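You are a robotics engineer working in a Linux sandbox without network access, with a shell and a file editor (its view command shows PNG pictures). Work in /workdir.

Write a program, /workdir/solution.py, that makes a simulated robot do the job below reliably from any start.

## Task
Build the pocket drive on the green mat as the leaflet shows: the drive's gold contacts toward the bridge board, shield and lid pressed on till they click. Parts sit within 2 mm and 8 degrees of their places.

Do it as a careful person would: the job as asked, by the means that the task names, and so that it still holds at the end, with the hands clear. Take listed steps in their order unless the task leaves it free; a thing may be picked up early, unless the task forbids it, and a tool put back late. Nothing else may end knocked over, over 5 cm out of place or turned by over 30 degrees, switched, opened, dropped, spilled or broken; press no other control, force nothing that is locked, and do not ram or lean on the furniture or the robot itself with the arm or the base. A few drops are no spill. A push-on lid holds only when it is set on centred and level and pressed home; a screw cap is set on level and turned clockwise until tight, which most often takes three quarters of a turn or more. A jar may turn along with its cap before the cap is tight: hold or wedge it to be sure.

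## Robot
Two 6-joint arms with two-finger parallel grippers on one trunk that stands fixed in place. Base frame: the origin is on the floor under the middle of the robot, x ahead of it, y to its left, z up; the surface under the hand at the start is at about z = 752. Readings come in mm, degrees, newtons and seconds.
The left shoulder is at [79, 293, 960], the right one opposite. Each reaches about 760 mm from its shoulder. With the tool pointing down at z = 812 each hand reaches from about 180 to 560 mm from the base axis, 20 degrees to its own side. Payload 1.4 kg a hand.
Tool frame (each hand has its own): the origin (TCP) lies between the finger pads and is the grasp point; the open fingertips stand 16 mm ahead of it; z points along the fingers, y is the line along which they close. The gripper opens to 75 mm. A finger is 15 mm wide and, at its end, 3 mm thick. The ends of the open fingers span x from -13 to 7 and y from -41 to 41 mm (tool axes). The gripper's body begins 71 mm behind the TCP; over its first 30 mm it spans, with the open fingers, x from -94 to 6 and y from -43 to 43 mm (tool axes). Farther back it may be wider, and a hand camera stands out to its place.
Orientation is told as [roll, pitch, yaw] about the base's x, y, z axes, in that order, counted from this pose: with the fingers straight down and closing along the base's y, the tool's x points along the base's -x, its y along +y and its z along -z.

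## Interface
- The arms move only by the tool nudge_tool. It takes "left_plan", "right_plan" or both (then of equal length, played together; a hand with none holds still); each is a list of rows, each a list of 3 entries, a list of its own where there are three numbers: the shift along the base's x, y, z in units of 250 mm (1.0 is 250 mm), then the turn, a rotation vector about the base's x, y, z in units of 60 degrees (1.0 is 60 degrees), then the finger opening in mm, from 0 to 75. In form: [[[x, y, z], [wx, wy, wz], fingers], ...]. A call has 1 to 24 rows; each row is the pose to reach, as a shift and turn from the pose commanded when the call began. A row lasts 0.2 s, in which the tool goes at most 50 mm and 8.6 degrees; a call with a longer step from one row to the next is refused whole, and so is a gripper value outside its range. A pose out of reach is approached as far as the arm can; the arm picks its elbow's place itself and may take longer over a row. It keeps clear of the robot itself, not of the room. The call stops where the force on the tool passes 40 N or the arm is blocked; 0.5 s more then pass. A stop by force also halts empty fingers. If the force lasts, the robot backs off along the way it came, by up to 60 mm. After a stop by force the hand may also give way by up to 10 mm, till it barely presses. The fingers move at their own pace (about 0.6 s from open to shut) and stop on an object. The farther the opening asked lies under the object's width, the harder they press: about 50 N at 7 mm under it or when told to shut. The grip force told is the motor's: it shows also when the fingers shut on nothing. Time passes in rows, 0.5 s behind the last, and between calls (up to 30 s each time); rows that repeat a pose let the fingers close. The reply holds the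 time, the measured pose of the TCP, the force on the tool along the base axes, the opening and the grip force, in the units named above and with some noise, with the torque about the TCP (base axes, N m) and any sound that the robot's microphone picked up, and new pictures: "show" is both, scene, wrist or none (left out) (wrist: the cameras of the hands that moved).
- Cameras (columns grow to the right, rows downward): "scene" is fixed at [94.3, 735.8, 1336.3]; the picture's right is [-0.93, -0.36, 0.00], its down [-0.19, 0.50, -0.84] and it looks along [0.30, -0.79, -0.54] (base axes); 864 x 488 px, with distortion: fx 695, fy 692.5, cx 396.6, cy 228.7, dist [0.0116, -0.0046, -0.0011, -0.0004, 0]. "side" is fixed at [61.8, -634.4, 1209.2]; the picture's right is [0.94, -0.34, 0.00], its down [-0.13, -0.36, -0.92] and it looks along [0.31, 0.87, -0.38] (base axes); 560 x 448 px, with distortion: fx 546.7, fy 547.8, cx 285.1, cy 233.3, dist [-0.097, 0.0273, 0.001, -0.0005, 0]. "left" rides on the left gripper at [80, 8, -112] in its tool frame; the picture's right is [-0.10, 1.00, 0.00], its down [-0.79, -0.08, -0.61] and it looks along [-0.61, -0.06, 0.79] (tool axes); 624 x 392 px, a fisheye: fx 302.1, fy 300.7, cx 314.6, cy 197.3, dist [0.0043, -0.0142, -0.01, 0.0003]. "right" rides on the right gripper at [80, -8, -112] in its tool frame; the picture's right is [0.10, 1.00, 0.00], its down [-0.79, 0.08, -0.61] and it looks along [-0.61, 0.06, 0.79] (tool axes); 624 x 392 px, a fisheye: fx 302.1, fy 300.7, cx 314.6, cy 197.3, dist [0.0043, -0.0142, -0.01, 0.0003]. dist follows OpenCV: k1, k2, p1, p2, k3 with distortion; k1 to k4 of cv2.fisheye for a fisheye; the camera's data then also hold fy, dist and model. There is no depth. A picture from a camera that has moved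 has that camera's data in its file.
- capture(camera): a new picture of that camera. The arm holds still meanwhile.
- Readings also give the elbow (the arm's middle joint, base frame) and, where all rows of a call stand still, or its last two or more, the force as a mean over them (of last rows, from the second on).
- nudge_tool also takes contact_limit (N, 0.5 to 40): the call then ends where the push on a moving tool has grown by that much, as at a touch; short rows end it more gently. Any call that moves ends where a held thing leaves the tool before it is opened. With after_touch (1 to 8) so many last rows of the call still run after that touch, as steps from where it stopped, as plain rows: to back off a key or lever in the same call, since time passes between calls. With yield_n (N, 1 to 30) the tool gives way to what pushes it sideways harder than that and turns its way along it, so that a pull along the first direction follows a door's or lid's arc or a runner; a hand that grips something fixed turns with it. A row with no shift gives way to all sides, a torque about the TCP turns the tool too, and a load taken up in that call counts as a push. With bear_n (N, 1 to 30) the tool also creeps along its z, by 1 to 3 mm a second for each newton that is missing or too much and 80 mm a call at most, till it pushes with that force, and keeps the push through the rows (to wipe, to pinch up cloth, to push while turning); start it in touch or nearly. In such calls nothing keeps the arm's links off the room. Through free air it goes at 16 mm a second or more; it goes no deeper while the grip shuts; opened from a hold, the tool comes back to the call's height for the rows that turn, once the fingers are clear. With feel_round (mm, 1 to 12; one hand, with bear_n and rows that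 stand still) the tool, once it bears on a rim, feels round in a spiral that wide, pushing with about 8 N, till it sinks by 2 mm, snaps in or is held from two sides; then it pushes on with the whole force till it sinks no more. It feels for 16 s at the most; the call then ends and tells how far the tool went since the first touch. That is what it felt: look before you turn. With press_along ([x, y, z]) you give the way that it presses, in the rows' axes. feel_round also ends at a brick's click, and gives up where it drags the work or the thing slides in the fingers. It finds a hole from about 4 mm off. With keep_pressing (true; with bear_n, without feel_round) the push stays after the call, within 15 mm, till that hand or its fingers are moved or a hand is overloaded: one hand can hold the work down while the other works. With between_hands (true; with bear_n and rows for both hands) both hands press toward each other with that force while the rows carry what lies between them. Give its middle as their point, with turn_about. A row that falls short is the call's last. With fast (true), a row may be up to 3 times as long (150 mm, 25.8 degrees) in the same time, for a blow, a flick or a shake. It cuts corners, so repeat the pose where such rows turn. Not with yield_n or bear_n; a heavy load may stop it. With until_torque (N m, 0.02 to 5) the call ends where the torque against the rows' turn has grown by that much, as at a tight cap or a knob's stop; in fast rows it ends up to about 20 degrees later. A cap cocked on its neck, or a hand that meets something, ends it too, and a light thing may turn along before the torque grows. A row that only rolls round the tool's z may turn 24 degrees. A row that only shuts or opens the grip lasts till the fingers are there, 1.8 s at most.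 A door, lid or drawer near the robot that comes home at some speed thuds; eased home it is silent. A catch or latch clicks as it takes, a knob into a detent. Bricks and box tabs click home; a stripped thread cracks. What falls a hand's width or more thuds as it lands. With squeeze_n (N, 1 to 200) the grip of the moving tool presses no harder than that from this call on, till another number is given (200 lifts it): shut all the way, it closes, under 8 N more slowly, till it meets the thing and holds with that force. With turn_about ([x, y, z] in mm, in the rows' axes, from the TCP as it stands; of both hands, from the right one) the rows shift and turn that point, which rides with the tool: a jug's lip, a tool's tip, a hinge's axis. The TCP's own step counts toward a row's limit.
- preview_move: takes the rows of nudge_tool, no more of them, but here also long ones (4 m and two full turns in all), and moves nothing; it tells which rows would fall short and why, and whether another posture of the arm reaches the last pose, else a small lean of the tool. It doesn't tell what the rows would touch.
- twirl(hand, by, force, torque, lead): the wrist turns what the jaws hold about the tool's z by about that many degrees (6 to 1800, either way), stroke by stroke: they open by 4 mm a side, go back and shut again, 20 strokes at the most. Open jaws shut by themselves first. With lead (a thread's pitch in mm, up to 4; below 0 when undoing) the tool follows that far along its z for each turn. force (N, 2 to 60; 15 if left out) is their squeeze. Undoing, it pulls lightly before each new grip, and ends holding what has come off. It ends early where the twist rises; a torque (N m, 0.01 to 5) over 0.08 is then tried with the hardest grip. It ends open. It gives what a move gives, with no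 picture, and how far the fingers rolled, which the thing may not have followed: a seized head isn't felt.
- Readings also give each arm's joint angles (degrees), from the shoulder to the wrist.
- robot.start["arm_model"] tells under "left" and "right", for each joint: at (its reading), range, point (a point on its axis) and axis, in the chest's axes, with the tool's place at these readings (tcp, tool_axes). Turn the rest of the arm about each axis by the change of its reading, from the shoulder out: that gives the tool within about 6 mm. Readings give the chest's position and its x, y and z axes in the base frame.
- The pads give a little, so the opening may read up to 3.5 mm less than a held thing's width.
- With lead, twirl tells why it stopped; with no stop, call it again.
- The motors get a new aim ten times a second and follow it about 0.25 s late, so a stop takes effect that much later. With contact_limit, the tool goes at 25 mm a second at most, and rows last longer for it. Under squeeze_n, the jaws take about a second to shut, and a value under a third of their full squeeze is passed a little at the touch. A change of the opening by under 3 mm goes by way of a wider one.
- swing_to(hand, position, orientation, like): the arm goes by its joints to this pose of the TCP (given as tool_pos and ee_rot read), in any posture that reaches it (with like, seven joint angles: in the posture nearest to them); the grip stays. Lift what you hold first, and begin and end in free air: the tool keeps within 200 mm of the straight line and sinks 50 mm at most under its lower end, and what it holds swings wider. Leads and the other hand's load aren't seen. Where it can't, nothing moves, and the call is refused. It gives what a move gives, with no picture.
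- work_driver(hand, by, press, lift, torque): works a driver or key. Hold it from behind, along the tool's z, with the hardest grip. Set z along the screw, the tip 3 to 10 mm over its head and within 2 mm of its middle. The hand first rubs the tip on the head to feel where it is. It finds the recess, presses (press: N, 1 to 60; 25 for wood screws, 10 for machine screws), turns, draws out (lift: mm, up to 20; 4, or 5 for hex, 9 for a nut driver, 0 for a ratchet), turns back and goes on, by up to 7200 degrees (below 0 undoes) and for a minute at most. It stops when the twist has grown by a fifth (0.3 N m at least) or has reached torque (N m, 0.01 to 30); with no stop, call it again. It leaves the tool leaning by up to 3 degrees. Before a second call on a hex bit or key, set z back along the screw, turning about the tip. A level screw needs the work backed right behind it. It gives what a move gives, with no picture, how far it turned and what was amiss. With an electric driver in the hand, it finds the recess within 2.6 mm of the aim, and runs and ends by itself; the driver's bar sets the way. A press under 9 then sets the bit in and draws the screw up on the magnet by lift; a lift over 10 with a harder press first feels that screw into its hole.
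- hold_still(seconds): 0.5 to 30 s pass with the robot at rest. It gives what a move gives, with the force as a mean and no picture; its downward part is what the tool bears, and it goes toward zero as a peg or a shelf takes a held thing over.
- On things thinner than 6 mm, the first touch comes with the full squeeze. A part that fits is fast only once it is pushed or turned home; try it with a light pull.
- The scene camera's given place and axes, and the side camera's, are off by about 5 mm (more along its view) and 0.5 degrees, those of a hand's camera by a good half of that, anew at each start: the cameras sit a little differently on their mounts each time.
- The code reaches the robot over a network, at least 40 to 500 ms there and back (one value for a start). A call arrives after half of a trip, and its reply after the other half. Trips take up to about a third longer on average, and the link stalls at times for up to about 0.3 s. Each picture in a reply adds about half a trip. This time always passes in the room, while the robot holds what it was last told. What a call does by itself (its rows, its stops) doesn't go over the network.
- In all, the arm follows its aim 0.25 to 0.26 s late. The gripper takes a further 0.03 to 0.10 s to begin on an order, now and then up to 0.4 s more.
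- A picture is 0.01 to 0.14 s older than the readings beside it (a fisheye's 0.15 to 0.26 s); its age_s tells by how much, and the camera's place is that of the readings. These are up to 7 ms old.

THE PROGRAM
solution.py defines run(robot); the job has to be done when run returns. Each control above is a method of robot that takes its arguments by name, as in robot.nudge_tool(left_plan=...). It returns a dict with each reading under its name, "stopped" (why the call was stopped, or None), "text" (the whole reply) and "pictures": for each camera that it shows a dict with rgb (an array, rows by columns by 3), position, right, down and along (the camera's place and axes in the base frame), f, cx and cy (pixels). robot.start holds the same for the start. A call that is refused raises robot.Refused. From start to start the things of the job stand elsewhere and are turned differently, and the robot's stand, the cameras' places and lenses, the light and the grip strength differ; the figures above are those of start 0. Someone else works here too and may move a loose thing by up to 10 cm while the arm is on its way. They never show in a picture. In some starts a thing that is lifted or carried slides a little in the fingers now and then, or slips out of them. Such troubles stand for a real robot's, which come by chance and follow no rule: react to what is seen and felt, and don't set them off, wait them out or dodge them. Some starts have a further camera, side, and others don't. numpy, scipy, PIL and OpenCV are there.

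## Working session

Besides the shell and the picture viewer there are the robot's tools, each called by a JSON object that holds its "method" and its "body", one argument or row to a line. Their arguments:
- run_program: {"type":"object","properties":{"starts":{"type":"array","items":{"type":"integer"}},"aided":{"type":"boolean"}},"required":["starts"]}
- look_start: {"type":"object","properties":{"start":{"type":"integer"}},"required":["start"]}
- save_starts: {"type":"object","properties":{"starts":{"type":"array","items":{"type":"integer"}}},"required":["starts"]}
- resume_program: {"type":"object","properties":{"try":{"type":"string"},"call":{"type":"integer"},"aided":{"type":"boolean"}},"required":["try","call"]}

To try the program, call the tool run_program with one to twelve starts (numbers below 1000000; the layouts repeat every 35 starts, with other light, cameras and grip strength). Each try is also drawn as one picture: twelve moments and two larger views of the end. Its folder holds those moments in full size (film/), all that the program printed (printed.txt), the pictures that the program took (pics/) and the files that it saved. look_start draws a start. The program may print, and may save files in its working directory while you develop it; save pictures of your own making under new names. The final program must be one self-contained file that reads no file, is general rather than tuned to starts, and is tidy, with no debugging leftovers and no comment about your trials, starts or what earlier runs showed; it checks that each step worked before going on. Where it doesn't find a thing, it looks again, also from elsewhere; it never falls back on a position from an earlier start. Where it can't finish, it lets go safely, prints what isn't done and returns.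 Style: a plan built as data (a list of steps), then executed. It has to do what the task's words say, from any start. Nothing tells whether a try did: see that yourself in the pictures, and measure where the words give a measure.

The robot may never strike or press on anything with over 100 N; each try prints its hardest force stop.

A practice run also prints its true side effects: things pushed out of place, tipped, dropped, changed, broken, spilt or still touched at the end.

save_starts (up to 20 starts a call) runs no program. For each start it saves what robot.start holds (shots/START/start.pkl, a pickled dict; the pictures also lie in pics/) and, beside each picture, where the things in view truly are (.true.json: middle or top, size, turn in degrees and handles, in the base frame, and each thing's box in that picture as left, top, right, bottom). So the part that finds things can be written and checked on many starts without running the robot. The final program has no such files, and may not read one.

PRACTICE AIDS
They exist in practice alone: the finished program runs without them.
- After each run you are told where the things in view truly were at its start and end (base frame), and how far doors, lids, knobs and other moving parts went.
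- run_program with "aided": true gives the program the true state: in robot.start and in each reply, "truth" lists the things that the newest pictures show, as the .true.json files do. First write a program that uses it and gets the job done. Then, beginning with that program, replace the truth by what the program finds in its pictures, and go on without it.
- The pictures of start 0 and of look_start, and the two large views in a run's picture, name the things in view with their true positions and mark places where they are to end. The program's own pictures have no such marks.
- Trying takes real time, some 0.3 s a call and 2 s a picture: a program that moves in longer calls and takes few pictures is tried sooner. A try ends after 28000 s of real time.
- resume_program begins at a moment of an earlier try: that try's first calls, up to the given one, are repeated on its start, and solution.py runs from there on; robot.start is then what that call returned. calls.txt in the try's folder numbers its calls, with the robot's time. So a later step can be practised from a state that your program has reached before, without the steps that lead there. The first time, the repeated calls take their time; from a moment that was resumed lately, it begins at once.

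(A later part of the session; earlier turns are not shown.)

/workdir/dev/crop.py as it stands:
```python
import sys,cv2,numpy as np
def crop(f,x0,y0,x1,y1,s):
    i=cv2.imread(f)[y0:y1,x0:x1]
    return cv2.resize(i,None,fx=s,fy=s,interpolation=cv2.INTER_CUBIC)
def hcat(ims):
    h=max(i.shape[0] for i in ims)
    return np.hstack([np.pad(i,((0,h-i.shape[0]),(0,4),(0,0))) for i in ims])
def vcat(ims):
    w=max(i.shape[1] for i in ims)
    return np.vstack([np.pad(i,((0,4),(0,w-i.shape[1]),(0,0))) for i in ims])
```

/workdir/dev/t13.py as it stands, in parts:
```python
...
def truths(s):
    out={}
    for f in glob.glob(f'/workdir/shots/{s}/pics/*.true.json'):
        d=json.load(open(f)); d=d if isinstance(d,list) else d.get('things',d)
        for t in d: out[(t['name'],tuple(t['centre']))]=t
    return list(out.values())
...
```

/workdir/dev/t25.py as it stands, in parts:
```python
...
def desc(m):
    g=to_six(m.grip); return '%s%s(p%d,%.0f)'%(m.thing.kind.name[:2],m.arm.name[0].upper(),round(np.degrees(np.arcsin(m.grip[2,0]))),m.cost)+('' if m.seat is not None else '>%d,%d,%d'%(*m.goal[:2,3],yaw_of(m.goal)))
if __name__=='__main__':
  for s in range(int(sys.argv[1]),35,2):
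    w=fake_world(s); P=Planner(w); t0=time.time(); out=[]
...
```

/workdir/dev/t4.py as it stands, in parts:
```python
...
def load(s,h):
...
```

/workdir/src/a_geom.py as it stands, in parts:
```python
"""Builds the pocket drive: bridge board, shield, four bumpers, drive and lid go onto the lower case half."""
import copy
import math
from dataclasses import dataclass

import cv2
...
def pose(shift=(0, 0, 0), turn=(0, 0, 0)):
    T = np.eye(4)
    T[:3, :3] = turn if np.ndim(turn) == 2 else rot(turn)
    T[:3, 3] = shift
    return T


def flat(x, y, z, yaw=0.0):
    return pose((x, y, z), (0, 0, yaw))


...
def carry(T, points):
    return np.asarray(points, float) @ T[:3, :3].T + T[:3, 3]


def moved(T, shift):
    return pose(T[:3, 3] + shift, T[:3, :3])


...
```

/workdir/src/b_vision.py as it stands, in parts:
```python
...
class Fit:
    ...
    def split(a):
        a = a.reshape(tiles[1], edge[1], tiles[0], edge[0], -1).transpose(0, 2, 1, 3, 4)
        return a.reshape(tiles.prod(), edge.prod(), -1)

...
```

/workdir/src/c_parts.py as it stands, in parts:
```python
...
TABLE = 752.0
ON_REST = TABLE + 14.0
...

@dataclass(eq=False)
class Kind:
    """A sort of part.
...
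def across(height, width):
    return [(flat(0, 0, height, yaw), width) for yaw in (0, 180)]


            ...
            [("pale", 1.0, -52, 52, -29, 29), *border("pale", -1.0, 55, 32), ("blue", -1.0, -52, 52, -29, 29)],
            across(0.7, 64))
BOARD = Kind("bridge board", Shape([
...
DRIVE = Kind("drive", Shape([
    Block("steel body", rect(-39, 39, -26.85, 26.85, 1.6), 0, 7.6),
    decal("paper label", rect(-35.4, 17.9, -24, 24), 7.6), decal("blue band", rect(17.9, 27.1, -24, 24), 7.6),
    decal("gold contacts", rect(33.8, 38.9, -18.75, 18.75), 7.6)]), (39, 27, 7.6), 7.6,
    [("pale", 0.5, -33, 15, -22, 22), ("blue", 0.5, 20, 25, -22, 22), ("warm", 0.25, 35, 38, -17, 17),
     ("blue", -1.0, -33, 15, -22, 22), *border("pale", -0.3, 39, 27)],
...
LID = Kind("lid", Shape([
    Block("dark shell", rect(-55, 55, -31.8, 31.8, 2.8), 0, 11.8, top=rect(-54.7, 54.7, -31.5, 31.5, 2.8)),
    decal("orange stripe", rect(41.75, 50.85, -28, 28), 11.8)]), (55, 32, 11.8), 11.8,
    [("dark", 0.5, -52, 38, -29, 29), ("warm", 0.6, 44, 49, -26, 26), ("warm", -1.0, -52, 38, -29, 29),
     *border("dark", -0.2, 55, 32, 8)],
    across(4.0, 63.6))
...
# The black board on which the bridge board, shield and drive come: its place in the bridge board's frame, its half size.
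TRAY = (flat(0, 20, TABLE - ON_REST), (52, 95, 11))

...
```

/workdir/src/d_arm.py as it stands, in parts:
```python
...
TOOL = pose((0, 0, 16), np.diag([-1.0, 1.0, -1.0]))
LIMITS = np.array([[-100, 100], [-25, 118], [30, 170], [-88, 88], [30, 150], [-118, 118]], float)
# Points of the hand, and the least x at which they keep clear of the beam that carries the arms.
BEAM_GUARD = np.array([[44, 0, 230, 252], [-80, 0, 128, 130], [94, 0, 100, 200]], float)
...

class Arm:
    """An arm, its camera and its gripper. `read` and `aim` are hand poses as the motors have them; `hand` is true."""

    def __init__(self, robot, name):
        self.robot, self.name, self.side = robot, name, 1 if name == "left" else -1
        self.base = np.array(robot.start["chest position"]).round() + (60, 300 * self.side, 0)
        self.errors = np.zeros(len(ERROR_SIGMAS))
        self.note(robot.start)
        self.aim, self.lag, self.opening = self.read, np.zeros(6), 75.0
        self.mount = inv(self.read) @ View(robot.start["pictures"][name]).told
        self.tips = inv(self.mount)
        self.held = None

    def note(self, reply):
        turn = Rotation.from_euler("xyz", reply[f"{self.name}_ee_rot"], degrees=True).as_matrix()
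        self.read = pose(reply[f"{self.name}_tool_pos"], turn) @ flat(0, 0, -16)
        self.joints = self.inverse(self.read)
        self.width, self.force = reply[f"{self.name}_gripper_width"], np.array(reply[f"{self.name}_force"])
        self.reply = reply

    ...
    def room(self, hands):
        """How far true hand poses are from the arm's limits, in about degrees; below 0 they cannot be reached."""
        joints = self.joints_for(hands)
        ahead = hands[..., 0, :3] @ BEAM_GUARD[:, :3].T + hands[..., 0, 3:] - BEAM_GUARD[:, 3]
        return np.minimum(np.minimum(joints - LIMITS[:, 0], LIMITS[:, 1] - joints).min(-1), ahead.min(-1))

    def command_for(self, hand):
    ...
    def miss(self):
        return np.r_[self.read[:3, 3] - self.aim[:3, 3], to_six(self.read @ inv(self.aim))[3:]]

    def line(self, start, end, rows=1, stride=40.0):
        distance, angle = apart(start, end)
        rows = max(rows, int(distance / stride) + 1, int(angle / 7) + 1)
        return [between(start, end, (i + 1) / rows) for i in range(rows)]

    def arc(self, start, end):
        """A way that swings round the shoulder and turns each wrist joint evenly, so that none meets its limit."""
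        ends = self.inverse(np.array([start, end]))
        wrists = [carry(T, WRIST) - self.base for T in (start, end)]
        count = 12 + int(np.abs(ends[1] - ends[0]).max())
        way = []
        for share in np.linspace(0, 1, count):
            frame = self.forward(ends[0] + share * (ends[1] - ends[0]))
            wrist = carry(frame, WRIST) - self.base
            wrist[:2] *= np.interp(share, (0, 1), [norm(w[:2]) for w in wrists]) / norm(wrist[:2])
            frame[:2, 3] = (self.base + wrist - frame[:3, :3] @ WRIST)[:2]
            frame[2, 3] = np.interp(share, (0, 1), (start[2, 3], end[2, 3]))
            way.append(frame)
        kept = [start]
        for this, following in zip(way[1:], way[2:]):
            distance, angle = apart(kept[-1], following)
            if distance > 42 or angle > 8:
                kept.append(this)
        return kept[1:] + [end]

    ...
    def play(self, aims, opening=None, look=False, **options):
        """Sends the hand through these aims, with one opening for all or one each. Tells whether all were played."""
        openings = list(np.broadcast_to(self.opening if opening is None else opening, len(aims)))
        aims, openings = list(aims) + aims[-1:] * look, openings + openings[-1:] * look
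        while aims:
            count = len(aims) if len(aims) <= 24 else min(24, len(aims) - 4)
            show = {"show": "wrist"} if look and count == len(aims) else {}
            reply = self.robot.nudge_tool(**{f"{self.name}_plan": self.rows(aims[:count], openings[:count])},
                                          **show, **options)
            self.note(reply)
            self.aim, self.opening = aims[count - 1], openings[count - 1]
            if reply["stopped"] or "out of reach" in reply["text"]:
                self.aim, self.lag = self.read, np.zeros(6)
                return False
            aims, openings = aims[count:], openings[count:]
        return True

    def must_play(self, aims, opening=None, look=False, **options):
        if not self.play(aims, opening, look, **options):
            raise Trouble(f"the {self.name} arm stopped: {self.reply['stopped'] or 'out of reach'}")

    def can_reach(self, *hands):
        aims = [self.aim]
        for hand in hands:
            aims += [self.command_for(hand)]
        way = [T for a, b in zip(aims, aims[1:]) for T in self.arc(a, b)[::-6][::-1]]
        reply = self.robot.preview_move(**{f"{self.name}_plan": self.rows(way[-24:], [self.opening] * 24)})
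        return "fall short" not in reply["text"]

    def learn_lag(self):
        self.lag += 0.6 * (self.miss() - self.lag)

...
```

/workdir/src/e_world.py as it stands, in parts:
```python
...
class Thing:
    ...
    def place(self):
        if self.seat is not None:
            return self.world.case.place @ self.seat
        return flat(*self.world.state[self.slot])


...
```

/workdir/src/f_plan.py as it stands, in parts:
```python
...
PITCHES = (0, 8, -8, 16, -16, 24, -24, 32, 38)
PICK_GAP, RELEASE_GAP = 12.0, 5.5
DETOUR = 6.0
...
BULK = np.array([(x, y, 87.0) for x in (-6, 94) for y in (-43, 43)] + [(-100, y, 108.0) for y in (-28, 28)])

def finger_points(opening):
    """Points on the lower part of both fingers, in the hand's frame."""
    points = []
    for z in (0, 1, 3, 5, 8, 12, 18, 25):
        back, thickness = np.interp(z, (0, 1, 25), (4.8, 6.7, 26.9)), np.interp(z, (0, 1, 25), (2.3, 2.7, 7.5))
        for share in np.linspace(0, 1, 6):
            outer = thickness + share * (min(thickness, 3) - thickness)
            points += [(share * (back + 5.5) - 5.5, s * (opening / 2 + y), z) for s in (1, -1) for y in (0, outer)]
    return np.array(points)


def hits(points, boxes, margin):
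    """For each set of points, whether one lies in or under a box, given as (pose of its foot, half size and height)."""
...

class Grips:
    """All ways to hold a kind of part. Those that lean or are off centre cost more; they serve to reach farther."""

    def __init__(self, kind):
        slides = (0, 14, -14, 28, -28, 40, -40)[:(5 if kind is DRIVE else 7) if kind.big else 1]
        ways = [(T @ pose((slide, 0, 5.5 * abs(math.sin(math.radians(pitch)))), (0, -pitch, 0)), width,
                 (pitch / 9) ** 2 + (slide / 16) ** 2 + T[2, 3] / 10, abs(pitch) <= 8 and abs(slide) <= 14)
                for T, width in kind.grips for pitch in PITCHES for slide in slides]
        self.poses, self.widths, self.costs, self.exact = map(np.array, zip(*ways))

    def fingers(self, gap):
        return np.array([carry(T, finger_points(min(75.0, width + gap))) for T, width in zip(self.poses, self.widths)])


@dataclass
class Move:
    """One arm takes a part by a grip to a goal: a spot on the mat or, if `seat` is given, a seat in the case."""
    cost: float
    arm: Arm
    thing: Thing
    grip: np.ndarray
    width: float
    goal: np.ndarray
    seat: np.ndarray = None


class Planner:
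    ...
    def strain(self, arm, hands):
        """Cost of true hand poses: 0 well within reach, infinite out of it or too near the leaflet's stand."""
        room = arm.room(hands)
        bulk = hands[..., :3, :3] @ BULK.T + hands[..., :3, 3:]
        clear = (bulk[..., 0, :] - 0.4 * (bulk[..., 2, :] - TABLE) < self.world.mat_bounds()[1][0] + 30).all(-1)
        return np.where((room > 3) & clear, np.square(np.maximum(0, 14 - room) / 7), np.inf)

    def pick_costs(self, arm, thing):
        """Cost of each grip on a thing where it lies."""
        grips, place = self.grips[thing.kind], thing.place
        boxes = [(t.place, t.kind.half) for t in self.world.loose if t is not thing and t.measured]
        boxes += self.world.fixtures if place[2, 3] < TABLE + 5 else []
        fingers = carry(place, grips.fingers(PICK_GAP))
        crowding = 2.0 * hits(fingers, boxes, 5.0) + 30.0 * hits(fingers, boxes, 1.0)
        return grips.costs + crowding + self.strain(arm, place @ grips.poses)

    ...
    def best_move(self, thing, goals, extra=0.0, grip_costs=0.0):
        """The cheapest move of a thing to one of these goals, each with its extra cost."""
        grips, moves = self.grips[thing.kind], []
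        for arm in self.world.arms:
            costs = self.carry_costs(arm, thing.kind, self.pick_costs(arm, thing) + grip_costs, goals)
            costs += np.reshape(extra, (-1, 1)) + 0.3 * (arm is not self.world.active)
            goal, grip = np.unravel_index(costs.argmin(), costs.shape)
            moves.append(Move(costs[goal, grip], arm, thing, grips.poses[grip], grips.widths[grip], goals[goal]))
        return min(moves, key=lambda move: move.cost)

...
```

```bash
cd /workdir && ls runs/006_start*/film | head -50; python - <<'E'
import sys; sys.path.insert(0,'dev')
import cv2,glob
from crop import *
for s in (7,15,32):
    print(s,[f.split('/')[-1][:-4] for f in sorted(glob.glob(f'runs/006_start{s}/pics/*.png'))])
E
cat dev/e3.py; cat runs/006_start7/printed.txt | head -30
```

```text
runs/006_start15/film:
00_0s.png
01_17s.png
02_28s.png
03_45s.png
04_62s.png
05_80s.png
06_91s.png
07_110s.png
08_134s.png
09_162s.png
10_181s.png
11_207s.png

runs/006_start32/film:
00_0s.png
01_20s.png
02_37s.png
03_53s.png
04_69s.png
05_86s.png
06_109s.png
07_128s.png
08_155s.png
09_186s.png
10_221s.png
11_254s.png

runs/006_start7/film:
00_0s.png
01_20s.png
02_39s.png
03_56s.png
04_73s.png
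05_90s.png
06_115s.png
07_136s.png
08_164s.png
09_196s.png
10_232s.png
11_268s.png
7 ['000_left', '000_right', '000_scene', '000_side', '008_right', '010_right', '011_right', '012_right', '014_right', '015_right', '133_right', '134_right', '136_right', '137_right', '138_right', '139_right', '141_right', '142_right', '146_right', '147_right', '148_right', '149_right', '151_right', '152_right', '153_right', '154_right', '161_left', '162_left', '163_left', '164_left', '165_left', '167_left', '170_left', '171_left', '173_left', '174_left', '175_left', '176_left', '177_left', '179_left', '182_left', '183_left', '185_left', '186_left', '187_left', '188_left', '189_left', '190_left']
15 ['000_left', '000_right', '000_scene', '000_side', '008_right', '009_right', '011_right', '012_right', '013_right', '015_right', '128_right', '130_right', '131_right', '132_right', '134_right', '135_right', '136_right', '137_right', '141_right', '143_right', '144_right', '145_right', '146_right', '148_right', '149_right', '150_right', '156_left', '157_left', '159_left', '160_left', '161_left', '162_left', '166_left', '167_left', '168_left', '169_left', '171_left', '172_left', '173_left', '174_left', '178_left', '179_left', '180_left', '182_left', '183_left', '184_left', '185_left', '186_left']
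32 ['000_left', '000_right', '000_scene', '000_side', '008_right', '009_right', '011_right', '012_right', '013_right', '015_right', '133_right', '134_right', '136_right', '137_right', '138_right', '139_right', '141_right', '142_right', '146_right', '147_right', '148_right', '149_right', '151_right', '152_right', '153_right', '154_right', '161_left', '162_left', '163_left', '164_left', '165_left', '167_left', '170_left', '171_left', '173_left', '174_left', '175_left', '176_left', '177_left', '179_left', '182_left', '183_left', '185_left', '186_left', '187_left', '188_left', '189_left', '190_left']
def path_ok(a,p,R):
    w=Rot.from_matrix(R@a.R.T).as_rotvec()
    return all(margin(a.h,a.p+(p-a.p)*t,Rot.from_rotvec(w*t).as_matrix()@a.R)>3 for t in np.linspace(0,1,12))
def run(robot):
    rng=np.random.default_rng(1)
    L=Arm(robot,'left'); R=Arm(robot,'right')
    LOG.append(dict(tag='start',rep=robot.start))
    r=robot.preview_move(right_plan=[[[0.1,0,0],[0,0,0],75]]); print({k:v for k,v in r.items() if k!='truth'})
    r=robot.preview_move(right_plan=[[[1.5,0,0],[0,0,0],75]]); print(r['text'])
    L.go([300,380,965]); R.go([300,-380,965])
    case=np.array(truth(robot.start,'lower case half')[0]['centre'])
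    for a in (R,L):
        a.go([330,SG[a.h]*150,900],[0,0,0])
        a.go([330,30,820],[0,0,0])
        for g in (75,55,35,20,10,0):
            a.go(g=g,hold=4,tag='fing',show='wrist')
        a.go(g=75,hold=4)
        if a is R:
            for ax in range(3):
                for sg,n in ((1,12),(-1,16),(1,4)):
                    for i in range(n): a.go(a.p+np.eye(3)[ax]*.4*sg,tag='step%d'%ax)
        names=['ribbed case lid','blue corner bumper'] if a is R else ['green bridge board','small bare drive']
        for name in names:
            c=np.array(min(truth(robot.start,name),key=lambda t:np.hypot(t['centre'][0]-380,t['centre'][1]))['centre']); n=0
            a.go([a.p[0],a.p[1],850])
            yaws=np.linspace(-80,130,8)*-SG[a.h]
            for yaw in yaws:
              for k in range(200):
                e=[rng.uniform(-12,12),rng.uniform(-25,10),yaw*(1-k/400)]
                Rr=Rz(e[2])@rpy([e[0],e[1],0])
                z=c[2]+36
                d=Rr@np.array([-0.4,rng.uniform(-.1,.1),1]); cam=Rr@np.array([80,0,-112])
                h=z+cam[2]-c[2]
                p=c-d/-d[2]*h-cam; p[2]=z
                if not path_ok(a,p,Rr): continue
                a.go(p,R=Rr,tag=name,hold=2,show='wrist'); break
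        a.go([330,SG[a.h]*150,900],[0,0,0],step=30)
        a.go([330,SG[a.h]*380,965],[0,0,0])
    dump()
{'stopped': None, 'text': 'every row is in reach', 'every row is in reach': '', 'pictures': {}}
right hand would fall short: row 1 (row 1: joint 4 at its end (1 is at the shoulder); short by 281.0 mm and 0.0 degrees; no clear posture reaches the last pose from here)
```

```bash
cd /workdir && python - <<'E'
import sys; sys.path.insert(0,'dev')
import cv2,glob
from crop import *
ims=[crop(f'runs/006_start7/pics/{n}_left.png',130,0,500,240,2) for n in (162,165,171,174,179,185)]
cv2.imwrite('view/s1.png',vcat([hcat(ims[:2]),hcat(ims[2:4]),hcat(ims[4:6])]))
E
```

```text
(no output)
```

View /workdir/view/s1.png

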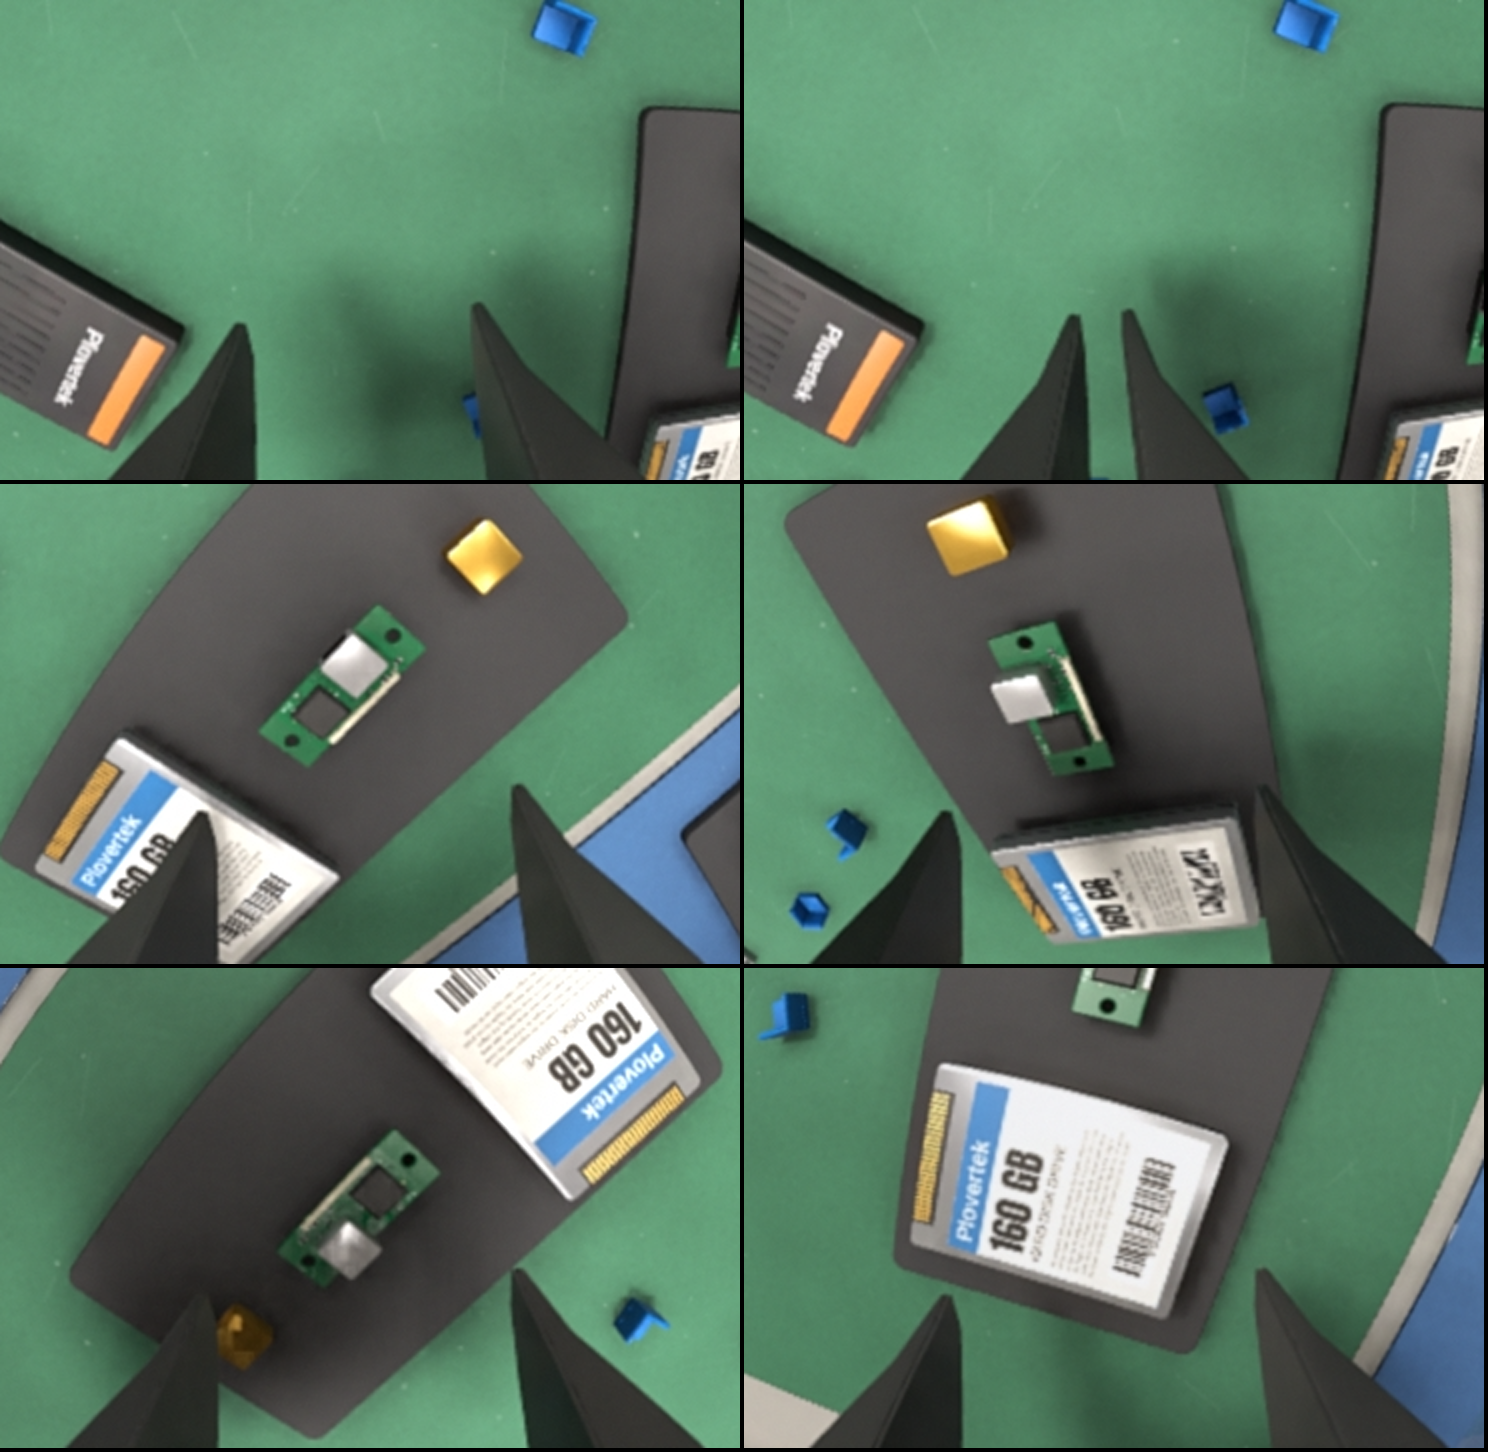

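```bash
cd /workdir && python - <<'E'
p='src/c_parts.py'; s=open(p).read()
s=s.replace('''    across(0.7, 64))''','''    across(0.9, 64) + [(flat(x, 0, 1.9, yaw), 1.8) for x in (54.1, -54.1) for yaw in (90, 270)])''')
s=s.replace("TRAY = (flat(0, 20, TABLE - ON_REST), (52, 95, 11))","TRAY = (flat(0, 20, TABLE - ON_REST), (52, 95, 4))")
open(p,'w').write(s)

p='src/d_arm.py'; s=open(p).read()
s=s.replace("[30, 170], [-88, 88]","[26, 170], [-88, 88]")
s=s.replace('''        ahead = hands[..., 0, :3] @ BEAM_GUARD[:, :3].T + hands[..., 0, 3:] - BEAM_GUARD[:, 3]
        return np.minimum(np.minimum(joints - LIMITS[:, 0], LIMITS[:, 1] - joints).min(-1), ahead.min(-1))
''','''        return np.minimum(np.minimum(joints - LIMITS[:, 0], LIMITS[:, 1] - joints).min(-1), off_beam(hands))
''')
s=s.replace('''class Arm:
''','''def off_beam(hands):
    return (hands[..., 0, :3] @ BEAM_GUARD[:, :3].T + hands[..., 0, 3:] - BEAM_GUARD[:, 3]).min(-1)


class Arm:
''')
s=s.replace('''            way.append(frame)
''','''            frame[0, 3] += max(0.0, np.interp(share, (0, 1), least) - off_beam(frame))
            way.append(frame)
''')
s=s.replace('''        way = []
        for share in np.linspace(0, 1, count):''','''        way, least = [], [min(10.0, off_beam(T)) for T in (start, end)]
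        for share in np.linspace(0, 1, count):''')
i=s.index('    def can_reach'); j=s.index('    def learn_lag')
s=s[:i]+s[j:]
s=s.replace('''            self.note(reply)
            self.aim, self.opening''','''            self.note(reply)
            self.clicks += "click" in reply["text"]
            trace_call(self, aims[count - 1], reply)
            self.aim, self.opening''')
s=s.replace("        self.held = None\n","        self.held, self.clicks = None, 0\n")
s+='''
    def drop_to(self, goal, hop, look=True):
        """Goes briskly from `hop` above an aim down to it; a brisk way down runs truer than a slow one."""
        above = moved(goal, (0, 0, hop))
        start = moved(self.aim, (0, 0, max(0.0, above[2, 3] - self.aim[2, 3])))
        rise = self.line(self.aim, start, rows=2) if start[2, 3] > self.aim[2, 3] + 0.5 else []
        self.must_play(rise + self.line(start, above, stride=20) + [above] * 2 + self.line(above, goal, stride=9), look=look)

    def shift(self, down, look=False):
        self.must_play([moved(self.aim, (0, 0, -down))], look=look)

    def pressing(self):
        """How many mm the aim lies deeper than the hand would need in free air."""
        return self.miss()[2] - self.lag[2]

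    def set_fingers(self, opening, **options):
        self.must_play([self.aim], opening, **options)
'''
open(p,'w').write(s)

p='src/f_plan.py'; s=open(p).read()
i=s.index('class Grips'); j=s.index('@dataclass\nclass Move')
s=s[:i]+'''class Grips:
    """All ways to hold a kind of part. Those that lean or are off centre cost more; they serve to reach farther.

    `picks` are the hand poses for taking the part up; they differ from `poses` where the hand rolls sideways for that.
    """

    def __init__(self, kind):
        ways = []
        for T, width in kind.grips:
            slides = (0, 14, -14, 28, -28) + (40, -40) * (kind is not DRIVE) if width > 50 else (0,)
            for pitch, slide, roll in itertools.product(PITCHES, slides, ROLLS.get(kind, (0,))):
                lean = pose((slide, 0, 5.5 * abs(math.sin(math.radians(pitch)))), (0, -pitch, 0))
                sink = max(0.0, T[2, 3] + width / 2 * abs(math.sin(math.radians(roll))) - kind.half[2] + 3.2)
                cost = (pitch / 9) ** 2 + (slide / 16) ** 2 + T[2, 3] / 10 + 2.5 * abs(roll) + 12 * (width < 5)
                ways.append((T @ lean, T @ pose((0, 0, -sink * bool(roll)), (roll, 0, 0)) @ lean, width, cost,
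                             abs(pitch) <= 8 and abs(slide) <= 14 and not roll))
        self.poses, self.picks, self.widths, self.costs, self.exact = map(np.array, zip(*ways))
        self.on_pick = np.array([carry(T, np.vstack([finger_points(min(75.0, width + PICK_GAP)), BULK]))
                                 for T, width in zip(self.picks, self.widths)])

    def fingers(self, gap):
        return np.array([carry(T, finger_points(width + gap)) for T, width in zip(self.poses, self.widths)])


'''+s[j:]
s=s.replace("PICK_GAP, RELEASE_GAP","ROLLS = {DRIVE: (0, 5, -5, 9, -9, 13, -13), LID: (0, 4, -4, 6.5, -6.5)}\nPICK_GAP, RELEASE_GAP")
s=s.replace("def finger_points(opening):","@functools.lru_cache(None)\ndef finger_points(opening):")
s=s.replace('''    grip: np.ndarray
    width: float
''','''    pick: np.ndarray
    grip: np.ndarray
    width: float
''')
s=s.replace('''        boxes += self.world.fixtures if place[2, 3] < TABLE + 5 else []
        fingers = carry(place, grips.fingers(PICK_GAP))
        crowding = 2.0 * hits(fingers, boxes, 5.0) + 30.0 * hits(fingers, boxes, 1.0)
        return grips.costs + crowding + self.strain(arm, place @ grips.poses)''','''        fingers = carry(place, grips.on_pick)
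        crowding = 2.0 * hits(fingers, boxes, 5.0) + 30.0 * hits(fingers, boxes + self.world.fixtures, 0.5)
        crowding[fingers[..., 2].min(1) < TABLE] = np.inf
        return grips.costs + crowding + self.strain(arm, place @ grips.picks)''')
s=s.replace('''            moves.append(Move(costs[goal, grip], arm, thing, grips.poses[grip], grips.widths[grip], goals[goal]))''',
'''            moves.append(Move(costs[goal, grip], arm, thing, grips.picks[grip], grips.poses[grip], grips.widths[grip],
                              goals[goal]))''')
open(p,'w').write(s)
p='src/a_geom.py'; s=open(p).read()
s=s.replace("import copy\n","import copy\nimport functools\nimport itertools\n")
open(p,'w').write(s)
E
cd dev; sed -i "s/return '%s%s(p%d,%.0f)'%(m.thing.kind.name\[:2\],m.arm.name\[0\].upper(),round(np.degrees(np.arcsin(m.grip\[2,0\]))),m.cost)/return '%s%s(p%d,r%d,w%d,%.0f)'%(m.thing.kind.name[:2],m.arm.name[0].upper(),round(np.degrees(np.arcsin(m.grip[2,0]))),round(np.degrees(np.arcsin(m.pick[2,1]))),m.width,m.cost)/; s/for s in range(int(sys.argv\[1\]),35,2):/for s in map(int,sys.argv[1:]):/" t25.py; (python t25.py 8 13 16 17 > /tmp/o0 & python t25.py 21 22 25 27 > /tmp/o1; wait; sort -n /tmp/o0 /tmp/o1); python - <<'E'
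from t16 import *
print([t for t in truths(0) if t['name'] in ('parts board','brass chip shield','green bridge board','small bare drive','ribbed case lid','blue corner bumper')])
import pickle
L=pickle.load(open('../runs/006_start7/log.pkl','rb')); r=L[5]['rep']; print(r.keys()); print(r['text'])
E
```

```text
8 brL(p8,r0,w12,2) chL(p0,r0,w14,2) buL(p0,r0,w13,1) buR(p8,r0,w13,4) buR(p-8,r0,w13,4) buR(p0,r0,w13,7)>410,-104,59 buL(p0,r0,w13,1) drL(p-8,r-9,w53,33)>410,-50,29 drL(p0,r0,w53,1) liL(p38,r4,w63,42)>410,-68,29 liL(p0,r0,w63,0) 4/11s
13 caL(p24,r0,w64,18)>380,44,-120 brL(p0,r0,w12,1) chL(p0,r0,w14,2) buL(p0,r0,w13,1) buL(p0,r0,w13,1) buR(p0,r0,w13,1) buL(p0,r0,w13,3) drL(p0,r0,w53,1) liR(p0,r0,w63,1) 10/13s
16 caR(p0,r0,w64,14)>344,78,-120 brL(p-8,r0,w12,2) chL(p0,r0,w14,2) buR(p0,r0,w13,1) buR(p0,r0,w13,1) buR(p8,r0,w13,1) buL(p8,r0,w13,2) drL(p-24,r0,w53,17)>326,-66,-120 drL(p0,r0,w53,1) liR(p0,r0,w63,1) 9/14s
17 caR(p24,r0,w1,34)>400,2,180 brL(p8,r0,w12,2) chL(p0,r0,w14,2) buL(p0,r0,w13,1) buL(p0,r0,w13,1) buR(p0,r0,w13,1) buR(p8,r0,w13,3) drL(p-16,r-5,w53,26)>400,128,89 drL(p0,r0,w53,0) liR(p0,r0,w63,1) 8/13s
21 caL(p24,r0,w1,36)>396,48,150 brL(p8,r0,w12,2) chL(p0,r0,w14,2) buL(p0,r0,w13,1) buL(p0,r0,w13,1) buL(p0,r0,w13,1) buL(p8,r0,w13,3) drL(p8,r9,w53,33)>540,138,-90 drL(p0,r0,w53,0) liR(p8,r0,w63,1) 9/14s
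22 caR(p24,r0,w1,29)>330,-16,180 brL(p0,r0,w12,1) chL(p0,r0,w14,2) buL(p0,r0,w13,1) buL(p0,r0,w13,1) buR(p0,r0,w13,1) buR(p24,r0,w13,14)>546,-106,119 buR(p0,r0,w13,1) drL(p0,r0,w53,1) liR(p0,r0,w63,1) 8/12s
25 caR(p0,r0,w64,13)>442,46,150 brL(p0,r0,w12,1) chL(p0,r0,w14,2) buL(p0,r0,w13,1) buL(p0,r0,w13,1) buR(p0,r0,w13,2) buL(p0,r0,w13,3) drL(p0,r5,w53,20)>370,208,89 drL(p0,r0,w53,0) liR(p8,r0,w63,1) 9/15s
27 brR(p24,r0,w12,15)>414,-88,-59 brL(p0,r0,w12,1) chL(p-16,r0,w14,13)>450,-70,-59 chR(p8,r0,w14,3) buR(p0,r0,w13,1) buR(p8,r0,w13,1) buR(p0,r0,w13,3) buR(p8,r0,w13,3) drL(p32,r0,w53,24)>396,-106,29 drL(p0,r0,w53,0) liR(p0,r0,w63,1) 4/10s
[{'name': 'blue corner bumper', 'centre': [455.0, 75.0, 758.0], 'size': [13.0, 13.0, 12.0], 'yaw': 170.0, 'tilt': 0, 'foot_top_z': [752.0, 764.0], 'box': [234, 155, 247, 170]}, {'name': 'blue corner bumper', 'centre': [414.0, 108.0, 758.0], 'size': [13.0, 13.0, 12.0], 'yaw': 45.0, 'tilt': 0, 'foot_top_z': [752.0, 764.0], 'box': [253, 122, 267, 140]}, {'name': 'blue corner bumper', 'centre': [375.0, 150.0, 758.0], 'size': [13.0, 13.0, 12.0], 'yaw': -99.0, 'tilt': 0, 'foot_top_z': [752.0, 764.0], 'box': [283, 88, 295, 103]}, {'name': 'blue corner bumper', 'centre': [292.0, -11.0, 758.0], 'size': [13.0, 13.0, 12.0], 'yaw': -88.0, 'tilt': 0, 'foot_top_z': [752.0, 764.0], 'box': [132, 46, 153, 64]}, {'name': 'green bridge board', 'centre': [270.0, 246.0, 770.0], 'size': [19.0, 46.0, 9.0], 'yaw': -91.0, 'tilt': 0, 'foot_top_z': [766.0, 775.0], 'box': [361, -29, 388, 17]}, {'name': 'small bare drive', 'centre': [340.0, 245.0, 770.0], 'size': [78.0, 54.0, 8.0], 'yaw': -91.0, 'tilt': 0, 'foot_top_z': [766.0, 774.0], 'box': [336, 30, 421, 90]}, {'name': 'brass chip shield', 'centre': [220.0, 248.0, 769.0], 'size': [14.0, 14.0, 7.0], 'yaw': -91.0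, 'tilt': 0, 'foot_top_z': [766.0, 772.0], 'box': [362, -61, 382, -44]}, {'name': 'ribbed case lid', 'centre': [472.0, -73.0, 758.0], 'size': [110.0, 64.0, 12.0], 'yaw': -83.0, 'tilt': 0, 'foot_top_z': [752.0, 764.0], 'box': [114, 155, 191, 209]}, {'name': 'parts board', 'centre': [290.0, 247.0, 761.0], 'size': [104.0, 190.0, 19.0], 'yaw': -91.0, 'tilt': 0, 'foot_top_z': [752.0, 771.0], 'box': [313, -78, 455, 105]}]
dict_keys(['stopped', 'text', 'clock', 'left_tool_pos', 'left_ee_rot', 'left_force', 'left_mean force', 'left_torque', 'left_gripper_width', 'left_grip_force', 'left_joint angles', 'left_elbow', 'right_tool_pos', 'right_ee_rot', 'right_force', 'right_mean force', 'right_torque', 'right_gripper_width', 'right_grip_force', 'right_joint angles', 'right_elbow', "right joints allow a turn about the tool's z of", 'chest position', 'chest axes', 'truth', 'pictures'])
clock: 12.1
left_tool_pos: [302.5, 382.5, 965.3]
left_ee_rot: [-0.2, 0.0, 0.0]
left_force: [-1.2, 0.4, -0.4]
left_mean force: [-1.24, -0.19, -0.3]
left_torque: [0.0, 0.01, 0.02]
left_gripper_width: 75.0
left_grip_force: 0.0
left_joint angles: [-16.1, 5.8, 0.0, 101.8, 72.5, 89.9, -16.1]
left_elbow: [105.2, 311.1, 1221.7]
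right_tool_pos: [327.2, 29.9, 824.2]
right_ee_rot: [0.6, -0.2, 0.2]
right_force: [-2.4, -1.7, 1.3]
right_mean force: [-1.98, -1.95, -0.02]
right_torque: [0.02, 0.0, -0.03]
right_gripper_width: 75.0
right_grip_force: 0.0
right_joint angles: [46.6, 46.4, 0.0, 75.2, 57.8, 89.8, 46.4]
right_elbow: [208.0, -146.1, 1140.7]
right joints allow a turn about the tool's z of: [70.0, -170.0]
chest position: [-0.1, -0.0, 960.1]
chest axes: [[1.0, 0.0, 0.0], [0.0, 1.0, 0.0], [0.0, 0.0, 1.0]]
```

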